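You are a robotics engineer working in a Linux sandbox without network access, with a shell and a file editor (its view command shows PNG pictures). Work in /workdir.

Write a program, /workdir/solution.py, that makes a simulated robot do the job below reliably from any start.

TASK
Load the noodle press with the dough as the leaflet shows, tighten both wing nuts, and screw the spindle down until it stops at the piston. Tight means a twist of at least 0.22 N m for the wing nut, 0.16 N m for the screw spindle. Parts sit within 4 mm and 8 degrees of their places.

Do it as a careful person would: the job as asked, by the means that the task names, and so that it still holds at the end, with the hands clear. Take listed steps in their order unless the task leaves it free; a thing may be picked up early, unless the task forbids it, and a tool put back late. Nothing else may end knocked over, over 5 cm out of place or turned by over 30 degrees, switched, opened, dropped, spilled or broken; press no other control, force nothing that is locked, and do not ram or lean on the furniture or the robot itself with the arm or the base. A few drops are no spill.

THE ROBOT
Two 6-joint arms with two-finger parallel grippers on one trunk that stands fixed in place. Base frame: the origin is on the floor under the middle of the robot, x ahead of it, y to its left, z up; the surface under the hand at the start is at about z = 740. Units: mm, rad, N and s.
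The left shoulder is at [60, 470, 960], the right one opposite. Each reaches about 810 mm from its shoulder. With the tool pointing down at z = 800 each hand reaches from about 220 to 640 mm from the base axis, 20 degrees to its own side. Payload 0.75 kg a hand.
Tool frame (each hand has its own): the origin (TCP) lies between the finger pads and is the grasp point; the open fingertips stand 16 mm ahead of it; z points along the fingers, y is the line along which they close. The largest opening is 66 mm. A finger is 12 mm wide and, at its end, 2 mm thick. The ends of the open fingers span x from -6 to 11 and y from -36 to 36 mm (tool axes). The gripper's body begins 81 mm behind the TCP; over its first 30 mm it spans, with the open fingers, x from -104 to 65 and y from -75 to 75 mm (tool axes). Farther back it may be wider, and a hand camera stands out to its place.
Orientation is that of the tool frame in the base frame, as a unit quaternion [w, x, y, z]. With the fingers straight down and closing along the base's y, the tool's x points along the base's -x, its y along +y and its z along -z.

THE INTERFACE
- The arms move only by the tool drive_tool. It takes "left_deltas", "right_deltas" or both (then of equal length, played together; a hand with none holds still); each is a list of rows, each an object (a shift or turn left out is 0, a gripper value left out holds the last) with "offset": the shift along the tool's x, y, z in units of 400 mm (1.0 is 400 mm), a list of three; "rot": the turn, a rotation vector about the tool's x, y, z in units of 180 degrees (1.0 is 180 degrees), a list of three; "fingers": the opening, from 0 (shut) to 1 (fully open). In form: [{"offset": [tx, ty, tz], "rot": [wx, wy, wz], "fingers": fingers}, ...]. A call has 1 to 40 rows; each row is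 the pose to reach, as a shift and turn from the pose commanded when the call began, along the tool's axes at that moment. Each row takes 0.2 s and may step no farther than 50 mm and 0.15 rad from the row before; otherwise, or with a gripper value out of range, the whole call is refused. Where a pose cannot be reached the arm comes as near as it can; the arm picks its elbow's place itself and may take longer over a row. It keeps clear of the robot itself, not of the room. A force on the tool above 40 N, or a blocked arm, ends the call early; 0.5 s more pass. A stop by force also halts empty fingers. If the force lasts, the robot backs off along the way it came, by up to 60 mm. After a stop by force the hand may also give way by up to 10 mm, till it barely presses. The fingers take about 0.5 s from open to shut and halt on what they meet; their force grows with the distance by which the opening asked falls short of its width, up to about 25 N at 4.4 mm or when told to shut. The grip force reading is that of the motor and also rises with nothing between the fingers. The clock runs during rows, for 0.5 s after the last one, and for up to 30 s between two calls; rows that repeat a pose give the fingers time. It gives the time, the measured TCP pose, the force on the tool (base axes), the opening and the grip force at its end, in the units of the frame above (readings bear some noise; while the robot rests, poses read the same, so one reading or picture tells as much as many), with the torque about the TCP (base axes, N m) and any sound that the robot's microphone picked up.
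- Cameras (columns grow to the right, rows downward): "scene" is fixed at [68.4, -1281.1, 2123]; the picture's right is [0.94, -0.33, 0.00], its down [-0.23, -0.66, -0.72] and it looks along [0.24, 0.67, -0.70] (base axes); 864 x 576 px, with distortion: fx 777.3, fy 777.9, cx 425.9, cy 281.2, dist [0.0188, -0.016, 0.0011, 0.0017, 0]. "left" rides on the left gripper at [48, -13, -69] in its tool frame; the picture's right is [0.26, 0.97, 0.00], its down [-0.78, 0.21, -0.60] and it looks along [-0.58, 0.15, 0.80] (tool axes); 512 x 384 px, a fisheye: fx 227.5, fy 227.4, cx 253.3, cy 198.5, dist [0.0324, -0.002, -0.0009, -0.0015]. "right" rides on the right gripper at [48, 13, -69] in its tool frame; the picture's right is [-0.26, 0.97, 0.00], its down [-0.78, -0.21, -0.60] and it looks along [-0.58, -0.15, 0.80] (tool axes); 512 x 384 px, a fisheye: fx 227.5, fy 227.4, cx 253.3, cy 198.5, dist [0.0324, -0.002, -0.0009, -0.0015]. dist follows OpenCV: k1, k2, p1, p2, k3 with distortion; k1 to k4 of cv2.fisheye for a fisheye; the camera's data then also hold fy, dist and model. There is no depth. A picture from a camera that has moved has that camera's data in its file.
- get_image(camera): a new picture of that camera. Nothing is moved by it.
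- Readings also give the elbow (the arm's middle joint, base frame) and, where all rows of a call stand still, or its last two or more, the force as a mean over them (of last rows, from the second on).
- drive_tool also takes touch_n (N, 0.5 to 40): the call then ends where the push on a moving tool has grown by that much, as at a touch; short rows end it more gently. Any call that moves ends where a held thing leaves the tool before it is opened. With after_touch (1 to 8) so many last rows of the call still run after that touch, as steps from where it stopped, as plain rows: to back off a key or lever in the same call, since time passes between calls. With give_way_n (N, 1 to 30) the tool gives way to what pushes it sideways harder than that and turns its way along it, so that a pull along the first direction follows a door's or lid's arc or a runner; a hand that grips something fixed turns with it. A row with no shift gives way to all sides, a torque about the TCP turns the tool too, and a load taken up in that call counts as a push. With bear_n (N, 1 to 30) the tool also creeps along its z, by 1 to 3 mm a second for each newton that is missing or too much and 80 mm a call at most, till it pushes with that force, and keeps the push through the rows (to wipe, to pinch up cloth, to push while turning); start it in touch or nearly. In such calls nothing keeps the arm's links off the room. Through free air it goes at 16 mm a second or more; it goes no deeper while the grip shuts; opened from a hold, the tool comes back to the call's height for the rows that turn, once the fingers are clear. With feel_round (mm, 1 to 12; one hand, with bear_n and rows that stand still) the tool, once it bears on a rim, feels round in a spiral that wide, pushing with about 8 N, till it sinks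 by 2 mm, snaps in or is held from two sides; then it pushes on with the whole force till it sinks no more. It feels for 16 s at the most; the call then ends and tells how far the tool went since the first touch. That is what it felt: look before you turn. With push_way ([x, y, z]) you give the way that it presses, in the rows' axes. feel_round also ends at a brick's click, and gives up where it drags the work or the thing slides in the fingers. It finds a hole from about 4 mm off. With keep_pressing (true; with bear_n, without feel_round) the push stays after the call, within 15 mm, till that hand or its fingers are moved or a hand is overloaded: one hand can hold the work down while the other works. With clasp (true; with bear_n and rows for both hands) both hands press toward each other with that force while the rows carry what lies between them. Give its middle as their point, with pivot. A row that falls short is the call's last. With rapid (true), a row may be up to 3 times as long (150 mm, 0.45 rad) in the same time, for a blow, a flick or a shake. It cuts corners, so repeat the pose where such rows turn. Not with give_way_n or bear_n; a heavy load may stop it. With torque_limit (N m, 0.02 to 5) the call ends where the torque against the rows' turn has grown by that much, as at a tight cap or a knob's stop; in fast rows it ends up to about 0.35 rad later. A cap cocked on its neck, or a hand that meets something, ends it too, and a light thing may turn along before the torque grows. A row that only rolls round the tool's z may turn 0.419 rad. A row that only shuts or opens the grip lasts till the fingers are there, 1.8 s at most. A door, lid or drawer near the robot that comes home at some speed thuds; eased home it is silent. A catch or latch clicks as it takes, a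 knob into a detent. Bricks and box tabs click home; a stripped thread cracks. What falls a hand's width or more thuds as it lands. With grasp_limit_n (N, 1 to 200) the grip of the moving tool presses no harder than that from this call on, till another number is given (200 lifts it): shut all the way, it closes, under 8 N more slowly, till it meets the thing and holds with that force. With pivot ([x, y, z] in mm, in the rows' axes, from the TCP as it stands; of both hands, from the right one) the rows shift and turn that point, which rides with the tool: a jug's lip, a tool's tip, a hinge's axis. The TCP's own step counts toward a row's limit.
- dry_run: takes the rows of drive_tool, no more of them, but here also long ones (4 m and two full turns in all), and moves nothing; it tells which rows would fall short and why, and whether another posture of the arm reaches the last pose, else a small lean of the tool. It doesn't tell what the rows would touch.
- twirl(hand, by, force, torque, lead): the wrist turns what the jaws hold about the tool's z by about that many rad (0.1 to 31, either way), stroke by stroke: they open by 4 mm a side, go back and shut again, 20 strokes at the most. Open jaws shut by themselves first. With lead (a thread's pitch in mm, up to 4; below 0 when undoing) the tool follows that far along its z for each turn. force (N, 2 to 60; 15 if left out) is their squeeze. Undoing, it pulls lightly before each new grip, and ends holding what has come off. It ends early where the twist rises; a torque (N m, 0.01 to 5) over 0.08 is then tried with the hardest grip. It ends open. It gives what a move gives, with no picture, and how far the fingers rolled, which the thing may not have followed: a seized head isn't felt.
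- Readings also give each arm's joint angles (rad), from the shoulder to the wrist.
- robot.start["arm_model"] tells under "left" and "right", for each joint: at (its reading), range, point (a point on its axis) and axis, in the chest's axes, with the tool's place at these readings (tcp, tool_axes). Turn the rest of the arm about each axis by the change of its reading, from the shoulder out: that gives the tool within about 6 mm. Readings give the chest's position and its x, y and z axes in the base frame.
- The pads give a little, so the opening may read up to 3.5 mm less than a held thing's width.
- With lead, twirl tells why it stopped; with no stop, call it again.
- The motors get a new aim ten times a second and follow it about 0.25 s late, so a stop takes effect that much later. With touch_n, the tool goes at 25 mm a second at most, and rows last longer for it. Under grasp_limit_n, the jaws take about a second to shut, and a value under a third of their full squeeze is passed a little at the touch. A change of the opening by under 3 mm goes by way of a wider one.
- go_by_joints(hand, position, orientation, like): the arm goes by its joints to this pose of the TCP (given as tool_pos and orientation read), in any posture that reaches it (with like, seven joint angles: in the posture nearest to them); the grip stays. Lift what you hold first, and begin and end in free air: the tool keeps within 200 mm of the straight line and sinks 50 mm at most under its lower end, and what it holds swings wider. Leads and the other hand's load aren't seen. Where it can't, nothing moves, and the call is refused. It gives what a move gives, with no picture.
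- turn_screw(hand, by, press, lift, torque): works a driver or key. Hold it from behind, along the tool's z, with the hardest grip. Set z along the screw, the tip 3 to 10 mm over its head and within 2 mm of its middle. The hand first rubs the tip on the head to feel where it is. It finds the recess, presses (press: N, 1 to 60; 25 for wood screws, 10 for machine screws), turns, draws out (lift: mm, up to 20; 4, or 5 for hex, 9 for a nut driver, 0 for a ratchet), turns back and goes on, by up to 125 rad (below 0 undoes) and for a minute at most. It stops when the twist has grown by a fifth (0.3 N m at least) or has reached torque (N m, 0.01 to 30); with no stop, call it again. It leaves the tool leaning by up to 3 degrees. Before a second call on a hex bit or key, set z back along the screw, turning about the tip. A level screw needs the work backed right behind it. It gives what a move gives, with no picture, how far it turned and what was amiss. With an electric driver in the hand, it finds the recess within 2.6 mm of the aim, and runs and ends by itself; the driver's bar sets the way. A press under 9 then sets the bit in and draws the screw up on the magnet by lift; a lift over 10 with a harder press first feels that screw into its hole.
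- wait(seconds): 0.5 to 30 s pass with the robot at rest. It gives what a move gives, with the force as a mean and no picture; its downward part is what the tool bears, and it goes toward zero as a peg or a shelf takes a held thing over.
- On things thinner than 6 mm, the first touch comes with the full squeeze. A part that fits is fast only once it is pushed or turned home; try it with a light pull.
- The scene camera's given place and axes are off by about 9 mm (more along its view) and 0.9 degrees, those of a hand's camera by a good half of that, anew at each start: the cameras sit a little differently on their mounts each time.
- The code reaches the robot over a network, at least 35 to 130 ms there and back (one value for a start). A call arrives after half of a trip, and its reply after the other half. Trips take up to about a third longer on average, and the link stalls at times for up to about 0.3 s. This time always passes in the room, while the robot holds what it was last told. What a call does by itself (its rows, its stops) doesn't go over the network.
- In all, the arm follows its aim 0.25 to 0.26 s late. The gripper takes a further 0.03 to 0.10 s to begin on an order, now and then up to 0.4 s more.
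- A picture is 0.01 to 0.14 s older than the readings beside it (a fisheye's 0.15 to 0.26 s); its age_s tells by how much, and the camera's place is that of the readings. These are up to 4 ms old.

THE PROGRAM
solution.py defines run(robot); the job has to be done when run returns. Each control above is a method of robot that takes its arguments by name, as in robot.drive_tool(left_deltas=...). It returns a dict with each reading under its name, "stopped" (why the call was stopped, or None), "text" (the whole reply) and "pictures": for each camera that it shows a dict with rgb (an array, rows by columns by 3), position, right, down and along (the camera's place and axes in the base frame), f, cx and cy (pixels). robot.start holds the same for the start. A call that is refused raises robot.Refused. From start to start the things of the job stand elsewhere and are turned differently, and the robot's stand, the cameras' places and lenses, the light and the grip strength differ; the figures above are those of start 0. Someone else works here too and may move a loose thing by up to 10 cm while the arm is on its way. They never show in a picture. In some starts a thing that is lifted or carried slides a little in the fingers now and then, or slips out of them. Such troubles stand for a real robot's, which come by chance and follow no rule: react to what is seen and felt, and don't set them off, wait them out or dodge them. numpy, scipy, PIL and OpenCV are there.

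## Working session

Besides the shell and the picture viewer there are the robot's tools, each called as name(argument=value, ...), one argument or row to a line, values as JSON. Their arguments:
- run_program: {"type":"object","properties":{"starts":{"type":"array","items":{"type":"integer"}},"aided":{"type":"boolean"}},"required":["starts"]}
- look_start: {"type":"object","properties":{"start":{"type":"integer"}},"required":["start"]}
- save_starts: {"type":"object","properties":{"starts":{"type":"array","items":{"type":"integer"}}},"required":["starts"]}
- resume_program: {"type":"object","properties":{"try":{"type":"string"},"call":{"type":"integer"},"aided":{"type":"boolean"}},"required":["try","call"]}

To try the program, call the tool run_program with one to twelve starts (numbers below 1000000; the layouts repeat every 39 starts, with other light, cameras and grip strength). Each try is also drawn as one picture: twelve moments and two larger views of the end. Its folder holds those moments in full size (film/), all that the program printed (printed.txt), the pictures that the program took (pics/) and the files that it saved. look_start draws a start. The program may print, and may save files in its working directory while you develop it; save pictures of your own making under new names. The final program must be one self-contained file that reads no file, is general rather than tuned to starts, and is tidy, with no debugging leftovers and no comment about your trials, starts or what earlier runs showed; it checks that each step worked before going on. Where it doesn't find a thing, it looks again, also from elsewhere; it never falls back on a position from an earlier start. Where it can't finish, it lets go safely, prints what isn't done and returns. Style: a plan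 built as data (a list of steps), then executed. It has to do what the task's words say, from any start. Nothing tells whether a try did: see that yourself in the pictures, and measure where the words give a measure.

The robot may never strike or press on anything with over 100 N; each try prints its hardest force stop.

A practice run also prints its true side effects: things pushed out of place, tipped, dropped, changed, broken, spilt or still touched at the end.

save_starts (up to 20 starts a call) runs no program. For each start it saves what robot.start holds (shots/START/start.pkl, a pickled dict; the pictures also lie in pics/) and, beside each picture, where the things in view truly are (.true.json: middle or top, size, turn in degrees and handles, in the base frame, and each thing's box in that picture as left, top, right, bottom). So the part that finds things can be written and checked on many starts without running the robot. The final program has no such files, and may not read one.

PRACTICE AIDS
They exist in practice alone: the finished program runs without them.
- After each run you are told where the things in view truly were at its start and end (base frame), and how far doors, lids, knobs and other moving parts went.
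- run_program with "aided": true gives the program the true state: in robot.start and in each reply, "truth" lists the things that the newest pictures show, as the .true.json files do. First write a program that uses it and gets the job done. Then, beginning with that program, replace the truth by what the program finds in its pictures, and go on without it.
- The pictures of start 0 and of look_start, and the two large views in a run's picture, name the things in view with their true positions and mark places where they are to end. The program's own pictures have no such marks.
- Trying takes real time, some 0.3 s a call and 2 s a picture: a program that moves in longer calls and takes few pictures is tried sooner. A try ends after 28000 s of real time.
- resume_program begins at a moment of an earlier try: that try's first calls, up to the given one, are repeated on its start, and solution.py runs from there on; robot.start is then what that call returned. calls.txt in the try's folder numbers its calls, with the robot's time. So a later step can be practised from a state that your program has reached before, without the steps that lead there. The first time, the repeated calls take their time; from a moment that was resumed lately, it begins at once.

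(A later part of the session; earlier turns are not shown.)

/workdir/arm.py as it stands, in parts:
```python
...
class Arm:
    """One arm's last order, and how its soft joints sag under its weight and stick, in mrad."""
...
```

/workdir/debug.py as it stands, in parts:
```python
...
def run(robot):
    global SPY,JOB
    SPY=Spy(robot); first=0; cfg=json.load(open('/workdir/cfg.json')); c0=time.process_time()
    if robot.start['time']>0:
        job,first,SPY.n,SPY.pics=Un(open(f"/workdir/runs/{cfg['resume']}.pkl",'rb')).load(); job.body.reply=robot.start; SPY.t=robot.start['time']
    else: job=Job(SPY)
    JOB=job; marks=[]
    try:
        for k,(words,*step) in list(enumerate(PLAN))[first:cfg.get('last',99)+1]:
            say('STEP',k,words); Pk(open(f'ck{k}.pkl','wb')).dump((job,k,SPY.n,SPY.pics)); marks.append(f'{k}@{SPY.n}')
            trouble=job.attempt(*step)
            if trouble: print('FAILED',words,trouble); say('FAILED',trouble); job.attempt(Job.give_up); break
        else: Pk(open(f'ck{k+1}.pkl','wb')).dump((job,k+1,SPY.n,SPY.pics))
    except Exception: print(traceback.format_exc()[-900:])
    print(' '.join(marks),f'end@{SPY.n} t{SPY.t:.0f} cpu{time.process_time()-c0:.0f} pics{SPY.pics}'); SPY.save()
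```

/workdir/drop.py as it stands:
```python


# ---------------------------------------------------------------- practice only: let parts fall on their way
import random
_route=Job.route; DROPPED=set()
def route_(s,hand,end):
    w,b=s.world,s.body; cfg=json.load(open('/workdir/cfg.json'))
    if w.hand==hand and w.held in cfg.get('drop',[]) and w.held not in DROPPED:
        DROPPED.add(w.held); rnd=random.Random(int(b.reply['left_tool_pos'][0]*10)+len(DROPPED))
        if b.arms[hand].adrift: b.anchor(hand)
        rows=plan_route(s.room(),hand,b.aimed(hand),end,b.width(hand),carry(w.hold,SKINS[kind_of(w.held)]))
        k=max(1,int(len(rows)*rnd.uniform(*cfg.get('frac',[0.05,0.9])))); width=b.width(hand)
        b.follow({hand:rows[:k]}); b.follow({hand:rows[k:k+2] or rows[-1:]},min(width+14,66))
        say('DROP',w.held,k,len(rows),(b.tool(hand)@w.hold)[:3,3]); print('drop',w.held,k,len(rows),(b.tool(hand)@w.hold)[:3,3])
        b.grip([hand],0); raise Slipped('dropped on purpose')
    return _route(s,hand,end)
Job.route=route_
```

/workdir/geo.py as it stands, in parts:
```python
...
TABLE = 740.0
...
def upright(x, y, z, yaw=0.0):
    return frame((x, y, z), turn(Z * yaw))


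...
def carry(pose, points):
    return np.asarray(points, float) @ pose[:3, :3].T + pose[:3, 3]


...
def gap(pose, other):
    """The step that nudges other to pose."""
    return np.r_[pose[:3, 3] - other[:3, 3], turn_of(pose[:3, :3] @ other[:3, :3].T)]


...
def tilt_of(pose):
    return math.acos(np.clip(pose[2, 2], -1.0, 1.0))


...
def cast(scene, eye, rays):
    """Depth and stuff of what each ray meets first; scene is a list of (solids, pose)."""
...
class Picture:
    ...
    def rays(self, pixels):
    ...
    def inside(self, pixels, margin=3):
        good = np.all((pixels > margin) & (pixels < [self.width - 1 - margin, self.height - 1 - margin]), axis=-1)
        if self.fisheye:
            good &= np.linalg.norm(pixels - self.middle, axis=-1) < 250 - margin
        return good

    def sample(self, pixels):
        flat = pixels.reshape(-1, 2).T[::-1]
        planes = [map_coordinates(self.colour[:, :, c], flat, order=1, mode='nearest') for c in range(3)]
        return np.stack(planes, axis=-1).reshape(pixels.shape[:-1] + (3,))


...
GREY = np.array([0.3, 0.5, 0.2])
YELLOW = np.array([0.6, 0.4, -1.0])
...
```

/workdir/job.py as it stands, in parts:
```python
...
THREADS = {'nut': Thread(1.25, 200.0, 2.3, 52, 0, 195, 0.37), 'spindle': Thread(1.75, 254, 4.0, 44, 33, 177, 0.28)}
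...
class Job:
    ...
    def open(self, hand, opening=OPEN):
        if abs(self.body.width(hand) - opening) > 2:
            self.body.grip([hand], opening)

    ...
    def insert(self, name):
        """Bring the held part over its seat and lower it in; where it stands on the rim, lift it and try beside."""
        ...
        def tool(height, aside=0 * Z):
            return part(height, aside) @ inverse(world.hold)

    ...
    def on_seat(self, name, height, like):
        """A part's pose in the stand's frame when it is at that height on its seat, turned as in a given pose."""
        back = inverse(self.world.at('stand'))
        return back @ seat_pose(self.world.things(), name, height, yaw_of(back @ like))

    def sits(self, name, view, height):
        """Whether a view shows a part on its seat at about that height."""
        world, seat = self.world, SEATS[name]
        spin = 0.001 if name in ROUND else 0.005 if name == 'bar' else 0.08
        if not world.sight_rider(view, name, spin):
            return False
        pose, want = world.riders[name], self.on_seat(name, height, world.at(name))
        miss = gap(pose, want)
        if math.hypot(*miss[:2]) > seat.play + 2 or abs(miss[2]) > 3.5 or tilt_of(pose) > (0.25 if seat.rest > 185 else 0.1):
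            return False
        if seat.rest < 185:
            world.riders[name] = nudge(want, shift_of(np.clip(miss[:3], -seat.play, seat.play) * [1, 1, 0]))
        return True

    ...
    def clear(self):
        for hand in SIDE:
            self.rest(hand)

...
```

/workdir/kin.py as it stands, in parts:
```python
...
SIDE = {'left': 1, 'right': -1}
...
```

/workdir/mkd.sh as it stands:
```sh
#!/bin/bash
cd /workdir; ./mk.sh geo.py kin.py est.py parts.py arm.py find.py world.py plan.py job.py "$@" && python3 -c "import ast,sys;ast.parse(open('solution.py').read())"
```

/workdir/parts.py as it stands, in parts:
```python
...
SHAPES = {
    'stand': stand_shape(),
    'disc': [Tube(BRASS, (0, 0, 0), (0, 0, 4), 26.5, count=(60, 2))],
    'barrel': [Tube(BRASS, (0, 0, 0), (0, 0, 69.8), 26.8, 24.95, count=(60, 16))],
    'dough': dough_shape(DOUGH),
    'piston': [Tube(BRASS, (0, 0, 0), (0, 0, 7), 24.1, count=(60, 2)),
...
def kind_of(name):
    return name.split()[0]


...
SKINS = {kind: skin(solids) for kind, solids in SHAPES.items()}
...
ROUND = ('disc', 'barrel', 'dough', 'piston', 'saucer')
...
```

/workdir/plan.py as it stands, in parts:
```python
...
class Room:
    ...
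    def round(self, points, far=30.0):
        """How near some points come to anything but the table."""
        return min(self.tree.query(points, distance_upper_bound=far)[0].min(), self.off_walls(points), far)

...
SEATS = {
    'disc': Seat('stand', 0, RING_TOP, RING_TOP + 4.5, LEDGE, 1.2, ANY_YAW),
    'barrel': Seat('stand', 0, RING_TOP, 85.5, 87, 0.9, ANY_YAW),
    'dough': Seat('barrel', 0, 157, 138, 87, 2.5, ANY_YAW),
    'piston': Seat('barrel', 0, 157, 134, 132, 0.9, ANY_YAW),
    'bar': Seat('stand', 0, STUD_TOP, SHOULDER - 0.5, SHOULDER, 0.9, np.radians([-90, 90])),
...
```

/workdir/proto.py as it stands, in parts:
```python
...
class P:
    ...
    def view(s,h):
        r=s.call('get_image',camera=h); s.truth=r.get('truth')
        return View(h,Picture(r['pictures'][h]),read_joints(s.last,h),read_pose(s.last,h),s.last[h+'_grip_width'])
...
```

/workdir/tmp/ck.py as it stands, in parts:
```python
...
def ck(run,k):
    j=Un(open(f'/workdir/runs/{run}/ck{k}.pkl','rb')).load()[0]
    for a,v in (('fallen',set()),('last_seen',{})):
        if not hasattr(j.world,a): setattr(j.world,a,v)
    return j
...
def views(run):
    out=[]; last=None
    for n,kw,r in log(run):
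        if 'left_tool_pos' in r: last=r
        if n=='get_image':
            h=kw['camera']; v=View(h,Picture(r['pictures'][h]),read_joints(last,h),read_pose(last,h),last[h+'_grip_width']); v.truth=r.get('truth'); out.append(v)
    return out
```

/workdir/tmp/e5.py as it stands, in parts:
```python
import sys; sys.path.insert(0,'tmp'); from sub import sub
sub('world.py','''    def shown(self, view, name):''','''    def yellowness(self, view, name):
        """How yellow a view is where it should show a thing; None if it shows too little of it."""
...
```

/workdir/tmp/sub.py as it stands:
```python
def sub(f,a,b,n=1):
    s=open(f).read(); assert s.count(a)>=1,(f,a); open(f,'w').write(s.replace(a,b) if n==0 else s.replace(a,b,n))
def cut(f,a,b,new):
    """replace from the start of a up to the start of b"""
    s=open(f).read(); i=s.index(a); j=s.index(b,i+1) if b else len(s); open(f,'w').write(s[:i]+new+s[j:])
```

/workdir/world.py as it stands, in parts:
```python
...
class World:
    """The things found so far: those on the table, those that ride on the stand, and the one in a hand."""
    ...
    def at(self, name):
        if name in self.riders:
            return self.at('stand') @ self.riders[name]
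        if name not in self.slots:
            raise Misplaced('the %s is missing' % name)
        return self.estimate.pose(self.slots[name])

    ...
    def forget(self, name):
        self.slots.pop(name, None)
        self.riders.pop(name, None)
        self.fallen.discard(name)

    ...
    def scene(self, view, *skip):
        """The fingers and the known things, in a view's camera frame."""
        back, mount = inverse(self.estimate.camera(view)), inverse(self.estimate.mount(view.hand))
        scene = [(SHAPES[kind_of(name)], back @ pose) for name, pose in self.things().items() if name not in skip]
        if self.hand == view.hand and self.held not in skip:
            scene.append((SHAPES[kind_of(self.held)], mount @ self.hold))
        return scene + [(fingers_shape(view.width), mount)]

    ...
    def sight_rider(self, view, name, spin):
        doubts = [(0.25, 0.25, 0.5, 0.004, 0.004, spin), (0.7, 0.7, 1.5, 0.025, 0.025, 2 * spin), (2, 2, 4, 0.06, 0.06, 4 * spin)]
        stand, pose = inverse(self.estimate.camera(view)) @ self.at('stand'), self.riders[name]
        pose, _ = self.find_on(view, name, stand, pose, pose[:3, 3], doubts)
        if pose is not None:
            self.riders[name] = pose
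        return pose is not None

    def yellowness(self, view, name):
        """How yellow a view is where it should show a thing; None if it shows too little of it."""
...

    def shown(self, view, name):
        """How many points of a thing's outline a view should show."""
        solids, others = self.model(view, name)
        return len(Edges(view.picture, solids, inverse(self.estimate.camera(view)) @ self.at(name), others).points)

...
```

```bash
cd /workdir && grep -n "class Picture" -A48 geo.py; grep -n "YELLOW\|GREY" geo.py | head -20; ls runs | awk -F_ '{print $1}' | sort | uniq -c | tail -15; cat tmp/ck.py
```

```text
215:class Picture:
216-    """A camera's picture with its lens; all geometry here is in the camera's own frame."""
217-
218-    def __init__(self, shot):
219-        self.rgb = np.asarray(shot['rgb'])
220-        self.focus, self.middle = np.array([shot['f'], shot.get('fy', shot['f'])]), np.array([shot['cx'], shot['cy']])
221-        self.lens, self.fisheye = np.array(shot.get('dist', np.zeros(5)), float), shot.get('model') == 'fisheye'
222-        axes = Rotation.from_matrix(np.column_stack([shot['right'], shot['down'], shot['along']])).as_matrix()
223-        self.told = frame(shot['position'], axes)
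224-        self.colour = cv2.GaussianBlur(self.rgb.astype(np.float32), (0, 0), 0.6)
225-        self.glare = cv2.dilate((self.colour @ GREY > 243).astype(np.float32), np.ones((7, 7)))
226-        self.height, self.width = self.rgb.shape[:2]
227-
228-    def pixels(self, points):
229-        points = np.atleast_2d(points)
230-        k = self.lens
231-        if self.fisheye:
232-            side = np.hypot(points[:, 0], points[:, 1]) + 1e-9
233-            angle = np.arctan2(side, points[:, 2])
234-            s = np.minimum(angle, 1.6) ** 2
235-            flat = points[:, :2] * (angle * (1 + s * (k[0] + s * (k[1] + s * (k[2] + s * k[3])))) / side)[:, None]
236-        else:
237-            x, y = (points[:, :2] / np.maximum(points[:, 2:], 1e-6)).T
238-            s = np.minimum(x * x + y * y, 2.0)
239-            grow = 1 + s * (k[0] + s * (k[1] + s * k[4]))
240-            flat = np.column_stack([x * grow + 2 * k[2] * x * y + k[3] * (s + 2 * x * x),
241-                                    y * grow + 2 * k[3] * x * y + k[2] * (s + 2 * y * y)])
242-        return flat * self.focus + self.middle
243-
244-    def rays(self, pixels):
245-        pixels = np.atleast_2d(pixels).astype(float)
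246-        flat = (pixels - self.middle) / self.focus
247-        if not self.fisheye:
248-            for _ in range(4):
249-                flat = flat + (pixels - self.pixels(np.column_stack([flat, np.ones(len(flat))]))) / self.focus
250-            return unit(np.column_stack([flat, np.ones(len(flat))]))
251-        bent = np.linalg.norm(flat, axis=1) + 1e-9
252-        angle, k = bent, self.lens
253-        for _ in range(4):
254-            s = angle ** 2
255-            angle = bent / (1 + s * (k[0] + s * (k[1] + s * (k[2] + s * k[3]))))
256-        return np.column_stack([flat * (np.sin(angle) / bent)[:, None], np.cos(angle)])
257-
258-    def inside(self, pixels, margin=3):
259-        good = np.all((pixels > margin) & (pixels < [self.width - 1 - margin, self.height - 1 - margin]), axis=-1)
260-        if self.fisheye:
261-            good &= np.linalg.norm(pixels - self.middle, axis=-1) < 250 - margin
262-        return good
263-
225:        self.glare = cv2.dilate((self.colour @ GREY > 243).astype(np.float32), np.ones((7, 7)))
298:GREY = np.array([0.3, 0.5, 0.2])
299:YELLOW = np.array([0.6, 0.4, -1.0])
307:    for stuff, colour in ((FINGER, -GREY), (BRASS, YELLOW), (WOOD, RED), (DOUGH, GREY), (SHINE, GREY), (IRON, -GREY)):
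329:    score = np.maximum(score, map_coordinates(picture.glare, line.T[::-1], order=0).T * edges.gleam[:, None] * (change @ GREY))
330:    level = (colours[:, 2:-2] @ GREY).mean(axis=1, keepdims=True)
392:    level = 0.1 * soft @ GREY + 6
397:    score = np.where(picture.glare[rows, cols], np.maximum(score, edges.gleam[pick] * (change @ GREY)), score)
     12 029
      8 030
      4 031
      4 032
      4 033
      8 034
      8 035
     12 036
      4 037
      8 038
     12 039
     12 040
     12 041
     10 042
     10 043
"""load a dev checkpoint offline"""
import sys,pickle; sys.path.insert(0,'/workdir')
import job as J
from job import *
import geo,kin,est,parts,arm,find,world,plan
np.set_printoptions(precision=1, suppress=True, linewidth=220)
DEG=np.array([1,1,1,57.3,57.3,57.3])
class Un(pickle.Unpickler):
    def persistent_load(s,n): return None if n=='SPY' else getattr(J,n)
def ck(run,k):
    j=Un(open(f'/workdir/runs/{run}/ck{k}.pkl','rb')).load()[0]
    for a,v in (('fallen',set()),('last_seen',{})):
        if not hasattr(j.world,a): setattr(j.world,a,v)
    return j
def log(run):
    L=pickle.load(open(f'/workdir/runs/{run}/log.pkl','rb'))
    for n,kw,r in L:
        for p in (r.get('pictures') or {}).values():
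            if p['rgb'].ndim<3: p['rgb']=cv2.imdecode(p['rgb'],1)
    return L
def views(run):
    out=[]; last=None
    for n,kw,r in log(run):
        if 'left_tool_pos' in r: last=r
        if n=='get_image':
            h=kw['camera']; v=View(h,Picture(r['pictures'][h]),read_joints(last,h),read_pose(last,h),last[h+'_grip_width']); v.truth=r.get('truth'); out.append(v)
    return out
```

```bash
cd /workdir && cat > tmp/y2.py <<'EOF'
import sys,re,glob,os; sys.path.insert(0,'tmp')
from ck import *
for run in sys.argv[1:]:
    run=os.path.basename(run); o=[]
    try: V=views(run)
    except Exception as e: print(run,'nolog'); continue
    T=open(f'runs/{run}/trace.txt').read().split('STEP ')
    for name,k in (('disc',2),('barrel',3),('dough',4),('piston',5)):
        try:
            j=ck(run,k+1); blk=[b for b in T if b.startswith(f'{k} ')][0]
            p=[int(x) for x in re.findall(rf'rider {name} p(\d+)',blk)][-1]
            y=j.world.yellowness(V[p-1],name); o.append(f'{name} '+('None' if y is None else f'{y:.2f}'))
        except Exception as e: o.append('-')
    print(run,*o,flush=True)
EOF
(python3 tmp/y2.py runs/036_* runs/039_* > tmp/ya.txt &  python3 tmp/y2.py runs/040_* runs/041_* runs/038_* > tmp/yb.txt; wait); cat tmp/ya.txt tmp/yb.txt
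```

```text
036_start55 - - - -
036_start56 disc 0.73 barrel 1.07 dough 0.15 piston 0.75
036_start66 - - - -
036_start69 disc 0.72 barrel 1.05 dough 0.16 piston 0.87
036_start70 disc 0.72 - - -
036_start71 - - - -
036_start72 disc 0.63 barrel 0.96 dough 0.05 piston 0.68
036_start73 disc 0.73 barrel 1.02 dough 0.16 piston 0.75
036_start74 disc 0.71 barrel 0.73 dough 0.10 piston 0.74
036_start75 - - - -
036_start76 disc 0.71 barrel 1.06 dough 0.17 piston 0.74
036_start77 disc 0.75 barrel 1.07 dough 0.16 piston 0.76
039_start105 disc 0.66 barrel 0.71 dough 0.07 piston 0.70
039_start109 disc 0.66 barrel 1.03 dough 0.08 piston 0.68
039_start110 disc 0.78 barrel 1.07 dough 0.27 piston 0.81
039_start114 disc 0.69 barrel 1.03 dough 0.16 piston 0.78
039_start121 disc 0.74 barrel 1.06 dough 0.21 piston 0.81
039_start85 disc 0.69 barrel 1.06 dough 0.22 piston 0.77
039_start88 disc 0.66 barrel 1.02 dough 0.09 piston 0.69
039_start89 - - - -
039_start92 disc 0.68 barrel 1.02 dough 0.18 piston 0.76
039_start93 disc 0.81 barrel 1.13 dough 0.30 piston 0.79
039_start94 disc 0.69 barrel 0.95 dough 0.07 piston 0.68
039_start96 disc 0.68 barrel 1.08 dough 0.13 piston 0.80
040_start1 - - - -
040_start11 - - - -
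040_start13 - - - -
040_start17 - - - -
040_start19 - - - -
040_start20 - - - -
040_start22 - - - -
040_start23 - - - -
040_start28 - - - -
040_start3 - - - -
040_start5 - - - -
040_start7 - - - -
041_start13 disc 0.70 barrel 1.02 dough 0.15 piston 0.73
041_start41 disc 0.69 barrel 1.01 dough 0.13 piston 0.74
041_start49 disc 0.76 barrel 1.12 dough 0.27 piston 0.78
041_start51 disc 0.75 barrel 1.08 dough 0.17 piston 0.77
041_start53 disc 0.73 barrel 1.06 dough 0.14 piston 0.76
041_start54 disc 0.69 barrel 1.05 dough 0.09 piston 0.73
041_start58 disc 0.69 barrel 1.04 dough 0.14 piston 0.74
041_start59 disc 0.73 barrel 1.02 dough 0.17 piston 0.68
041_start62 disc 0.70 barrel 1.05 dough 0.14 piston 0.73
041_start66 disc 0.74 barrel 0.76 dough 0.14 piston 0.76
041_start68 disc 0.70 barrel 0.75 dough 0.14 piston 0.90
041_start72 disc 0.63 barrel 0.96 dough 0.05 piston 0.66
038_start55 disc 0.72 barrel 1.08 dough 0.15 -
038_start66 disc 0.74 barrel 1.09 dough 0.16 -
038_start78 disc 0.70 barrel 0.92 - -
038_start79 disc 0.67 barrel 1.00 dough 0.12 -
038_start80 disc 0.66 - - -
038_start81 disc 0.69 barrel 1.05 dough 0.09 -
038_start82 disc 0.72 barrel 1.06 dough 0.22 -
038_start83 disc 0.68 barrel 0.99 - -
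```

```bash
cd /workdir && cat > tmp/e.py <<'EOF'
import sys; sys.path.insert(0,'tmp')
from sub import sub
s=open('world.py').read()
a=s.index("        if pose is not None:\n            self.riders[name] = pose")
b=s.index("    def shown(self")
new='''        if pose is None or (name in ROUND and not self.in_its_colour(view, name, stand @ pose)):
            return False
        self.riders[name] = pose
        return True

    def in_its_colour(self, view, name, pose):
        """Whether a view shows brass, or dough, where a round part with this pose in the camera's frame should show it."""
        picture = view.picture
        pixels = picture.pixels(carry(pose, SKINS[name] * [0.7, 0.7, 1]))
        own, others = (cast(scene, np.zeros(3), picture.rays(pixels))[0] for scene in ([(SHAPES[name], pose)], self.scene(view, name)))
        colours = picture.sample(pixels[picture.inside(pixels) & (own < others)])
        return len(colours) > 10 and (np.median(colours @ YELLOW / (colours @ GREY + 8)) < 0.47) == (name == 'dough')

'''
open('world.py','w').write(s[:a]+new+s[b:])
EOF
python3 tmp/e.py; grep -n "def sample" -A8 geo.py
cat > tmp/y3.py <<'EOF'
import sys,re,glob,os; sys.path.insert(0,'tmp')
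from ck import *
for run in sys.argv[1:]:
    run=os.path.basename(run); V=views(run); o=[]
    T=open(f'runs/{run}/trace.txt').read().split('STEP ')
    for name,k in (('disc',2),('barrel',3),('dough',4),('piston',5)):
        try:
            j=ck(run,k+1); blk=[b for b in T if b.startswith(f'{k} ')][0]
            p=[int(x) for x in re.findall(rf'rider {name} p(\d+)',blk)][-1]
            o.append(f'{name} {j.sits(name,V[p-1],SEATS[name].rest)}')
            if name=='dough':
                w=j.world; w.riders['piston']=j.on_seat('piston',132,w.at('stand')); w.riders['dough']=j.on_seat('dough',87,w.at('stand')); o.append(f"(absent piston sits {j.sits('piston',V[p-1],132)})")
            if name=='barrel':
                w=j.world; w.riders['dough']=j.on_seat('dough',87,w.at('stand')); o.append(f"(absent dough sits {j.sits('dough',V[p-1],87)})")
        except Exception as e: o.append('-'+repr(e)[:30])
    print(run,*o,flush=True)
EOF
(python3 tmp/y3.py runs/039_* > tmp/ya.txt &  python3 tmp/y3.py runs/041_* > tmp/yb.txt; wait); cat tmp/ya.txt tmp/yb.txt
```

```text
264:    def sample(self, pixels):
265-        flat = pixels.reshape(-1, 2).T[::-1]
266-        planes = [map_coordinates(self.colour[:, :, c], flat, order=1, mode='nearest') for c in range(3)]
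267-        return np.stack(planes, axis=-1).reshape(pixels.shape[:-1] + (3,))
268-
269-
270-def outline_of(solids, eye):
271-    parts = [solid.outline(eye) for solid in solids]
272-    return np.vstack([p[0] for p in parts]), np.vstack([p[1] for p in parts])
039_start105 disc True barrel True (absent dough sits False) dough True (absent piston sits False) piston True
039_start109 disc True barrel True (absent dough sits False) dough False (absent piston sits False) piston True
039_start110 disc True barrel True (absent dough sits False) dough True (absent piston sits False) piston True
039_start114 disc True barrel True (absent dough sits False) dough True (absent piston sits False) piston True
039_start121 disc True barrel True (absent dough sits False) dough True (absent piston sits False) piston True
039_start85 disc True barrel True (absent dough sits False) dough True (absent piston sits False) piston True
039_start88 disc True barrel True (absent dough sits False) dough True (absent piston sits False) piston True
039_start89 -FileNotFoundError(2, 'No such  -FileNotFoundError(2, 'No such  -FileNotFoundError(2, 'No such  -FileNotFoundError(2, 'No such 
039_start92 disc True barrel True (absent dough sits False) dough True (absent piston sits False) piston True
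039_start93 disc True barrel True (absent dough sits False) dough True (absent piston sits False) piston True
039_start94 disc True barrel True (absent dough sits False) dough True (absent piston sits False) piston True
039_start96 disc True barrel True (absent dough sits False) dough True (absent piston sits False) piston False
041_start13 disc True barrel True (absent dough sits False) dough True (absent piston sits False) piston True
041_start41 disc True barrel True (absent dough sits False) dough True (absent piston sits False) piston True
041_start49 disc True barrel True (absent dough sits False) dough True (absent piston sits False) piston False
041_start51 disc True barrel True (absent dough sits False) dough True (absent piston sits False) piston True
041_start53 disc True barrel True (absent dough sits False) dough False (absent piston sits False) piston False
041_start54 disc True barrel True (absent dough sits False) dough True (absent piston sits False) piston True
041_start58 disc True barrel True (absent dough sits False) dough True (absent piston sits False) piston True
041_start59 disc True barrel True (absent dough sits False) dough True (absent piston sits False) piston True
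041_start62 disc True barrel True (absent dough sits False) dough True (absent piston sits False) piston True
041_start66 disc True barrel True (absent dough sits False) dough True (absent piston sits False) piston True
041_start68 disc True barrel True (absent dough sits False) dough True (absent piston sits False) piston True
041_start72 disc True barrel True (absent dough sits False) dough True (absent piston sits False) piston True
```

```bash
cd /workdir && cat > tmp/y4.py <<'EOF'
import sys,re,glob,os; sys.path.insert(0,'tmp')
from ck import *
import world as W
_h=W.hunt; SH=[]
def h(*a):
    r=_h(*a); SH.append(round(r[1],2)); return r
W.hunt=h
_c=W.World.in_its_colour
def c(s,*a):
    r=_c(s,*a); SH.append(('colour',bool(r))); return r
W.World.in_its_colour=c
for run,name,k in (('039_start109','dough',4),('039_start96','piston',5),('041_start49','piston',5),('041_start53','dough',4),('041_start53','piston',5)):
    V=views(run); T=open(f'runs/{run}/trace.txt').read().split('STEP ')
    j=ck(run,k+1); blk=[b for b in T if b.startswith(f'{k} ')][0]
    p=[int(x) for x in re.findall(rf'rider {name} p(\d+)',blk)][-1]
    SH.clear(); r=j.sits(name,V[p-1],SEATS[name].rest)
    print(run,name,r,SH,j.world.riders[name][:3,3],round(tilt_of(j.world.riders[name]),3)); print('   ',[l for l in blk.split('\n') if 'rider' in l])
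EOF
python3 tmp/y4.py
```

```text
039_start109 dough False [0.4, 0.45, 0.68, ('colour', True)] [-1.1  2.  94.4] 0.064
    ['#109 t218   rider dough p39 0.51 0.62 0.59 MOVED d [-0.4  1.2  1.7 -0.3 -2.  -0. ] [-0.6  1.7 88.7] tilt 2.0 TRUE [468.0, 21.0] z87.0 yaw146.0 tilt0']
039_start96 piston False [0.41, 0.54, 0.3, ('colour', True)] [  2.4  -0.9 130.6] 0.074
    ['#105 t202   rider piston p41 0.45 0.57 0.39 MOVED d [ 2.3 -1.7 -2.1 -1.3 -3.7  0. ] [  2.2  -0.9 129.9] tilt 4.2 TRUE [519.0, -30.0] z132.0 yaw-1.0 tilt0']
041_start49 piston False [0.23, 0.58, 0.53, ('colour', True)] [  2.    0.5 130.1] 0.102
    ['#117 t225   rider piston p41 0.32 0.54 0.62 MOVED d [ 2.1 -1.  -1.6 -0.2 -5.7  0. ] [  2.   -0.3 130.4] tilt 5.8 TRUE [518.0, 70.0] z132.0 yaw-86.0 tilt0']
041_start53 dough False [0.4, 0.65, 0.7, ('colour', True)] [ 0.5  1.  91.1] 0.022
    ['#93 t183   rider dough p34 0.42 0.69 0.67 MOVED d [ 0.5  0.6  2.5 -1.   1.1  0. ] [ 0.1  0.8 89.5] tilt 1.1 TRUE [471.0, 21.0] z87.0 yaw-122.0 tilt0']
041_start53 piston False [0.56, 0.66, 0.64, ('colour', True)] [  2.2  -1.3 129.1] 0.064
    ['#112 t214   rider piston p41 0.63 0.67 0.65  d [ 0.1 -0.4 -0.4  0.2  0.1  0. ] [ -0.3  -0.2 131.6] tilt 0.5 TRUE [470.0, 19.0] z132.0 yaw-160.0 tilt0']
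```

```bash
cd /workdir && cat > tmp/e.py <<'EOF'
import sys; sys.path.insert(0,'tmp')
from sub import sub
sub('job.py','''        miss = gap(pose, want)
        if math.hypot(*miss[:2]) > seat.play + 2 or abs(miss[2]) > 3.5 or tilt_of(pose) > (0.25 if seat.rest > 185 else 0.1):
            return False
''','''        miss, blur = gap(pose, want), 2 if seat.on == 'barrel' else 1
        lean = 0.25 if kind_of(name) in THREADS else 0.1 * blur
        if math.hypot(*miss[:2]) > seat.play + 2 * blur or abs(miss[2]) > 3.5 * blur or tilt_of(pose) > lean:
            return False
''')
sub('job.py','''        if seat.rest < 185:
''','''        if kind_of(name) not in THREADS:
''')
EOF
python3 tmp/e.py && ./mkd.sh debug.py drop.py && cat cfg.json
```

```text
{"last":5,"drop":["dough","piston"],"frac":[0.25,0.75]}
```

run_program(
  starts=[1,37,11],
  aided=true,
)

```text
start 1: the program ran to its end; ended at 376 s after 188 calls; force stops 0; side effects: none; picture: runs/044_start1/film.png
truly, at the start (base frame, mm): noodle disc middle [487.0, 247.0, 782.0], turned 130.0 degrees; press barrel middle [327.0, 129.0, 775.0], turned 129.0 degrees; rice dough roll middle [341.0, 29.0, 762.0], turned -78.0 degrees; piston middle [392.0, -276.0, 762.0], turned -158.0 degrees; bridge bar middle [508.0, -220.0, 750.0], turned 95.0 degrees; wing nut middle [389.0, -364.0, 752.0], turned -179.0 degrees; wing nut middle [539.0, -337.0, 752.0], turned 48.0 degrees; screw spindle middle [525.0, 201.0, 786.0], turned 40.0 degrees; press stand middle [494.0, 20.0, 844.0], turned -90.0 degrees; parts block middle [506.0, 224.0, 760.0], turned -50.0 degrees; steel saucer middle [370.0, 340.0, 745.0], turned 90.0 degrees
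truly, at the end (base frame, mm): noodle disc middle [471.0, 20.0, 825.0], turned 130.0 degrees; press barrel middle [470.0, 19.0, 862.0], turned 125.0 degrees; rice dough roll middle [472.0, 18.0, 849.0], turned -136.0 degrees; piston middle [470.0, 19.0, 894.0], turned -101.0 degrees; bridge bar middle [508.0, -220.0, 750.0], turned 95.0 degrees; wing nut middle [389.0, -364.0, 752.0], turned -179.0 degrees; wing nut middle [539.0, -337.0, 752.0], turned 48.0 degrees; screw spindle middle [525.0, 201.0, 786.0], turned 40.0 degrees; press stand middle [494.0, 20.0, 844.0], turned -90.0 degrees; parts block middle [506.0, 224.0, 760.0], turned -50.0 degrees; steel saucer middle [370.0, 340.0, 745.0], turned 90.0 degrees; leaflet middle [719.0, -280.0, 873.0], turned -84.0 degrees
  #78 trouble: stopped in row 5 (left hand): the held thing left the tool; the commanded pose is now the measured one
drop dough 6 10 [455.6  15.2 940.4]
  #99 trouble: dropped on purpose
drop piston 17 42 [ 338.2 -216.9  814.1]
  #139 trouble: dropped on purpose
  #162 trouble: the piston is not where it was
0@0 1@4 2@33 3@53 4@72 5@127 end@188 t376 cpu72 pics66

start 37: the program ran to its end; ended at 316 s after 155 calls; force stops 0; side effects: none; picture: runs/044_start37/film.png
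truly, at the start (base frame, mm): noodle disc middle [576.0, 388.0, 782.0], turned 68.0 degrees; press barrel middle [347.0, 239.0, 775.0], turned 145.0 degrees; rice dough roll middle [359.0, 47.0, 762.0], turned -112.0 degrees; piston middle [339.0, -118.0, 762.0], turned -88.0 degrees; bridge bar middle [581.0, -198.0, 750.0], turned 61.0 degrees; wing nut middle [328.0, -43.0, 752.0], turned -6.0 degrees; wing nut middle [363.0, -272.0, 752.0], turned -128.0 degrees; screw spindle middle [553.0, 332.0, 786.0], turned -22.0 degrees; press stand middle [494.0, 70.0, 844.0], turned -90.0 degrees; steel saucer middle [370.0, 390.0, 745.0], turned 90.0 degrees; parts block middle [565.0, 360.0, 760.0], turned -112.0 degrees
truly, at the end (base frame, mm): press barrel middle [471.0, 70.0, 862.0], turned 129.0 degrees; piston middle [471.0, 70.0, 894.0], turned 66.0 degrees; bridge bar middle [581.0, -198.0, 750.0], turned 61.0 degrees; wing nut middle [328.0, -43.0, 752.0], turned -6.0 degrees; wing nut middle [363.0, -272.0, 752.0], turned -128.0 degrees; screw spindle middle [553.0, 332.0, 786.0], turned -22.0 degrees; press stand middle [495.0, 70.0, 844.0], turned -90.0 degrees; parts block middle [565.0, 360.0, 760.0], turned -112.0 degrees; steel saucer middle [370.0, 390.0, 745.0], turned 90.0 degrees
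drop dough 3 10 [376.6  51.2 891.6]
  #84 trouble: dropped on purpose
drop piston 16 48 [368.5 -66.5 841.5]
  #123 trouble: dropped on purpose
0@0 1@4 2@33 3@54 4@72 5@112 end@155 t316 cpu74 pics53

start 11: the program ran to its end; ended at 900 s after 324 calls; force stops 0; side effects: press piston on the floor; picture: runs/044_start11/film.png
truly, at the start (base frame, mm): noodle disc middle [532.0, 307.0, 782.0], turned 77.0 degrees; press barrel middle [325.0, 92.0, 775.0], turned -157.0 degrees; rice dough roll middle [645.0, 89.0, 762.0], turned 5.0 degrees; piston middle [382.0, -236.0, 762.0], turned 52.0 degrees; bridge bar middle [502.0, -243.0, 750.0], turned -33.0 degrees; wing nut middle [309.0, -189.0, 752.0], turned 142.0 degrees; wing nut middle [513.0, -333.0, 752.0], turned 100.0 degrees; screw spindle middle [518.0, 248.0, 786.0], turned -13.0 degrees; press stand middle [494.0, 20.0, 844.0], turned -90.0 degrees; steel saucer middle [370.0, 340.0, 745.0], turned 90.0 degrees; parts block middle [525.0, 278.0, 760.0], turned -103.0 degrees
truly, at the end (base frame, mm): press barrel middle [470.0, 20.0, 862.0], turned -151.0 degrees; rice dough roll middle [470.0, 20.0, 849.0], turned 90.0 degrees; bridge bar middle [502.0, -243.0, 750.0], turned -33.0 degrees; wing nut middle [309.0, -189.0, 752.0], turned 142.0 degrees; wing nut middle [513.0, -333.0, 752.0], turned 100.0 degrees; screw spindle middle [518.0, 248.0, 786.0], turned -13.0 degrees; steel saucer middle [370.0, 340.0, 745.0], turned 90.0 degrees; parts block middle [525.0, 278.0, 760.0], turned -103.0 degrees
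drop dough 18 52 [506.3 125.5 986.4]
  #86 trouble: dropped on purpose
drop piston 7 13 [408.1 -28.6 911.9]
  #128 trouble: dropped on purpose
  #163 trouble: the piston is not to be seen
  #195 trouble: the piston is not to be seen
  #227 trouble: the piston is not to be seen
  #259 trouble: the piston is not to be seen
  #291 trouble: the piston is not to be seen
FAILED set the piston on the dough the piston is not to be seen
0@0 1@4 2@33 3@52 4@72 5@116 end@324 t900 cpu368 pics134
```

```bash
cd /workdir && grep -n "RECOVER\|STOPPED\|STEP\|find disc\|FAILED" runs/043_start11/trace.txt | head -30; cat runs/043_start11/printed.txt | head -20; sed -n 36,62p runs/043_start11/calls.txt | cut -c1-150
```

```text
1:#0 t0 STEP 0 find where the cameras sit on the hands
4:#4 t3 STEP 1 find the press and its parts
29:#33 t54  find disc True
62:#33 t54 STEP 2 lay the disc in the ring
69:#42 t107 STOPPED stopped in row 37 (left hand): the held thing left the tool; the commanded pose is now the measured one
70:#42 t107 RECOVER stopped in row 37 (left hand): the held thing left the tool; the commanded pose is now the measured one
74:#52 t126  find disc True
75:#52 t126 RECOVER 'stand'
76:#53 t132 RECOVER 'stand'
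77:#54 t134 RECOVER 'stand'
78:#55 t137 RECOVER 'stand'
79:#55 t137 RECOVER 'stand'
80:#55 t137 FAILED 'stand'
  #42 trouble: stopped in row 37 (left hand): the held thing left the tool; the commanded pose is now the measured one
  #52 trouble: 'stand'
~~~~~~~~~~~~~^^^^^^^^^^^^^^^^^^^^^^^^^^^^^^^^^^^^^^^^^^^^^^^^^^^^^^^^^
  File "solution.py", line 1587, in plan_way_aside
    if name in riders or not plan_carry({other: things[other] for other in others}, name, to_seat=False).hand:
                             ~~~~~~~~~~^^^^^^^^^^^^^^^^^^^^^^^^^^^^^^^^^^^^^^^^^^^^^^^^^^^^^^^^^^^^^^^^^
  File "solution.py", line 2233, in plan_carry
    if least<0 and p.hand and np.allclose(things['stand'],JOB.world.at('stand')): z=p.grasp[:3,2]; say(f' plan {name} {p.hand} merit {p.merit:.1f} lean {math.degrees(math.atan2(z[0],-z[2])):.0f} side {z[1]*57.3:.0f} yaw {p.yaw*57.3:.0f}')
                                          ~~~~~~^^^^^^^^^
KeyError: 'stand'

  #53 trouble: 'stand'
~~~~~~~~~~~~~^^^^^^^^^^^^^^^^^^^^^^^^^^^^^^^^^^^^^^^^^^^^^^^^^^^^^^^^^
  File "solution.py", line 1587, in plan_way_aside
    if name in riders or not plan_carry({other: things[other] for other in others}, name, to_seat=False).hand:
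                             ~~~~~~~~~~^^^^^^^^^^^^^^^^^^^^^^^^^^^^^^^^^^^^^^^^^^^^^^^^^^^^^^^^^^^^^^^^^
  File "solution.py", line 2233, in plan_carry
    if least<0 and p.hand and np.allclose(things['stand'],JOB.world.at('stand')): z=p.grasp[:3,2]; say(f' plan {name} {p.hand} merit {p.merit:.1f} lean {math.degrees(math.atan2(z[0],-z[2])):.0f} side {z[1]*57.3:.0f} yaw {p.yaw*57.3:.0f}')
                                          ~~~~~~^^^^^^^^^
KeyError: 'stand'
36 91.1 s get_image
37 94.0 s drive_tool
38 94.1 s get_image
39 95.4 s drive_tool
40 97.0 s drive_tool
41 97.1 s get_image
42 106.6 s drive_tool
43 107.8 s drive_tool
44 109.2 s drive_tool
45 110.0 s go_by_joints
46 115.1 s drive_tool
47 116.3 s drive_tool
48 116.6 s get_image
49 120.2 s drive_tool
50 120.3 s get_image
51 126.2 s drive_tool
52 126.3 s get_image
53 131.6 s drive_tool
54 134.5 s drive_tool
55 137.3 s drive_tool
56 146.7 s drive_tool
```

```bash
cd /workdir && cat > tmp/e.py <<'EOF'
import sys; sys.path.insert(0,'tmp')
from sub import sub
sub('debug.py',"SPY.t=robot.start['time']\n","""SPY.t=robot.start['time']
        if cfg.get('lose'):
            name,h=cfg['lose']; job.body.arms={x:Arm(x,robot.start) for x in SIDE}; job.resting=set()
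            job.world.forget(name); job.world.last_seen[name]=upright(*job.body.tool(h)[:2,3],TABLE,0)
""")
EOF
python3 tmp/e.py && echo '{"last":3,"resume":"043_start11/ck2","lose":["disc","left"]}' > cfg.json && ./mkd.sh debug.py
```

```text
(no output)
```

resume_program(
  try="043_start11",
  call=44,
  aided=true,
)

```text
start 11: the program ran to its end; ended at 246 s after 69 calls; force stops 0; side effects: none; picture: runs/045_start11/film.png
truly, at the start (base frame, mm): noodle disc middle [532.0, 307.0, 782.0], turned 77.0 degrees; press barrel middle [325.0, 92.0, 775.0], turned -157.0 degrees; rice dough roll middle [645.0, 89.0, 762.0], turned 5.0 degrees; piston middle [382.0, -236.0, 762.0], turned 52.0 degrees; bridge bar middle [502.0, -243.0, 750.0], turned -33.0 degrees; wing nut middle [309.0, -189.0, 752.0], turned 142.0 degrees; wing nut middle [513.0, -333.0, 752.0], turned 100.0 degrees; screw spindle middle [518.0, 248.0, 786.0], turned -13.0 degrees; press stand middle [494.0, 20.0, 844.0], turned -90.0 degrees; steel saucer middle [370.0, 340.0, 745.0], turned 90.0 degrees; parts block middle [525.0, 278.0, 760.0], turned -103.0 degrees
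truly, at the end (base frame, mm): noodle disc middle [408.0, -58.0, 825.0], turned -96.0 degrees; press barrel middle [408.0, -59.0, 862.0], turned -147.0 degrees; rice dough roll middle [645.0, 89.0, 762.0], turned 5.0 degrees; piston middle [382.0, -236.0, 762.0], turned 52.0 degrees; bridge bar middle [502.0, -243.0, 750.0], turned -33.0 degrees; wing nut middle [309.0, -189.0, 752.0], turned 142.0 degrees; wing nut middle [513.0, -333.0, 752.0], turned 100.0 degrees; screw spindle middle [518.0, 248.0, 786.0], turned -13.0 degrees; press stand middle [432.0, -58.0, 844.0], turned -89.0 degrees; steel saucer middle [370.0, 340.0, 745.0], turned 90.0 degrees; leaflet middle [736.0, -184.0, 873.0], turned -79.0 degrees; parts block middle [525.0, 278.0, 760.0], turned -103.0 degrees
2@33 3@83 end@102 t246 cpu14 pics34
```

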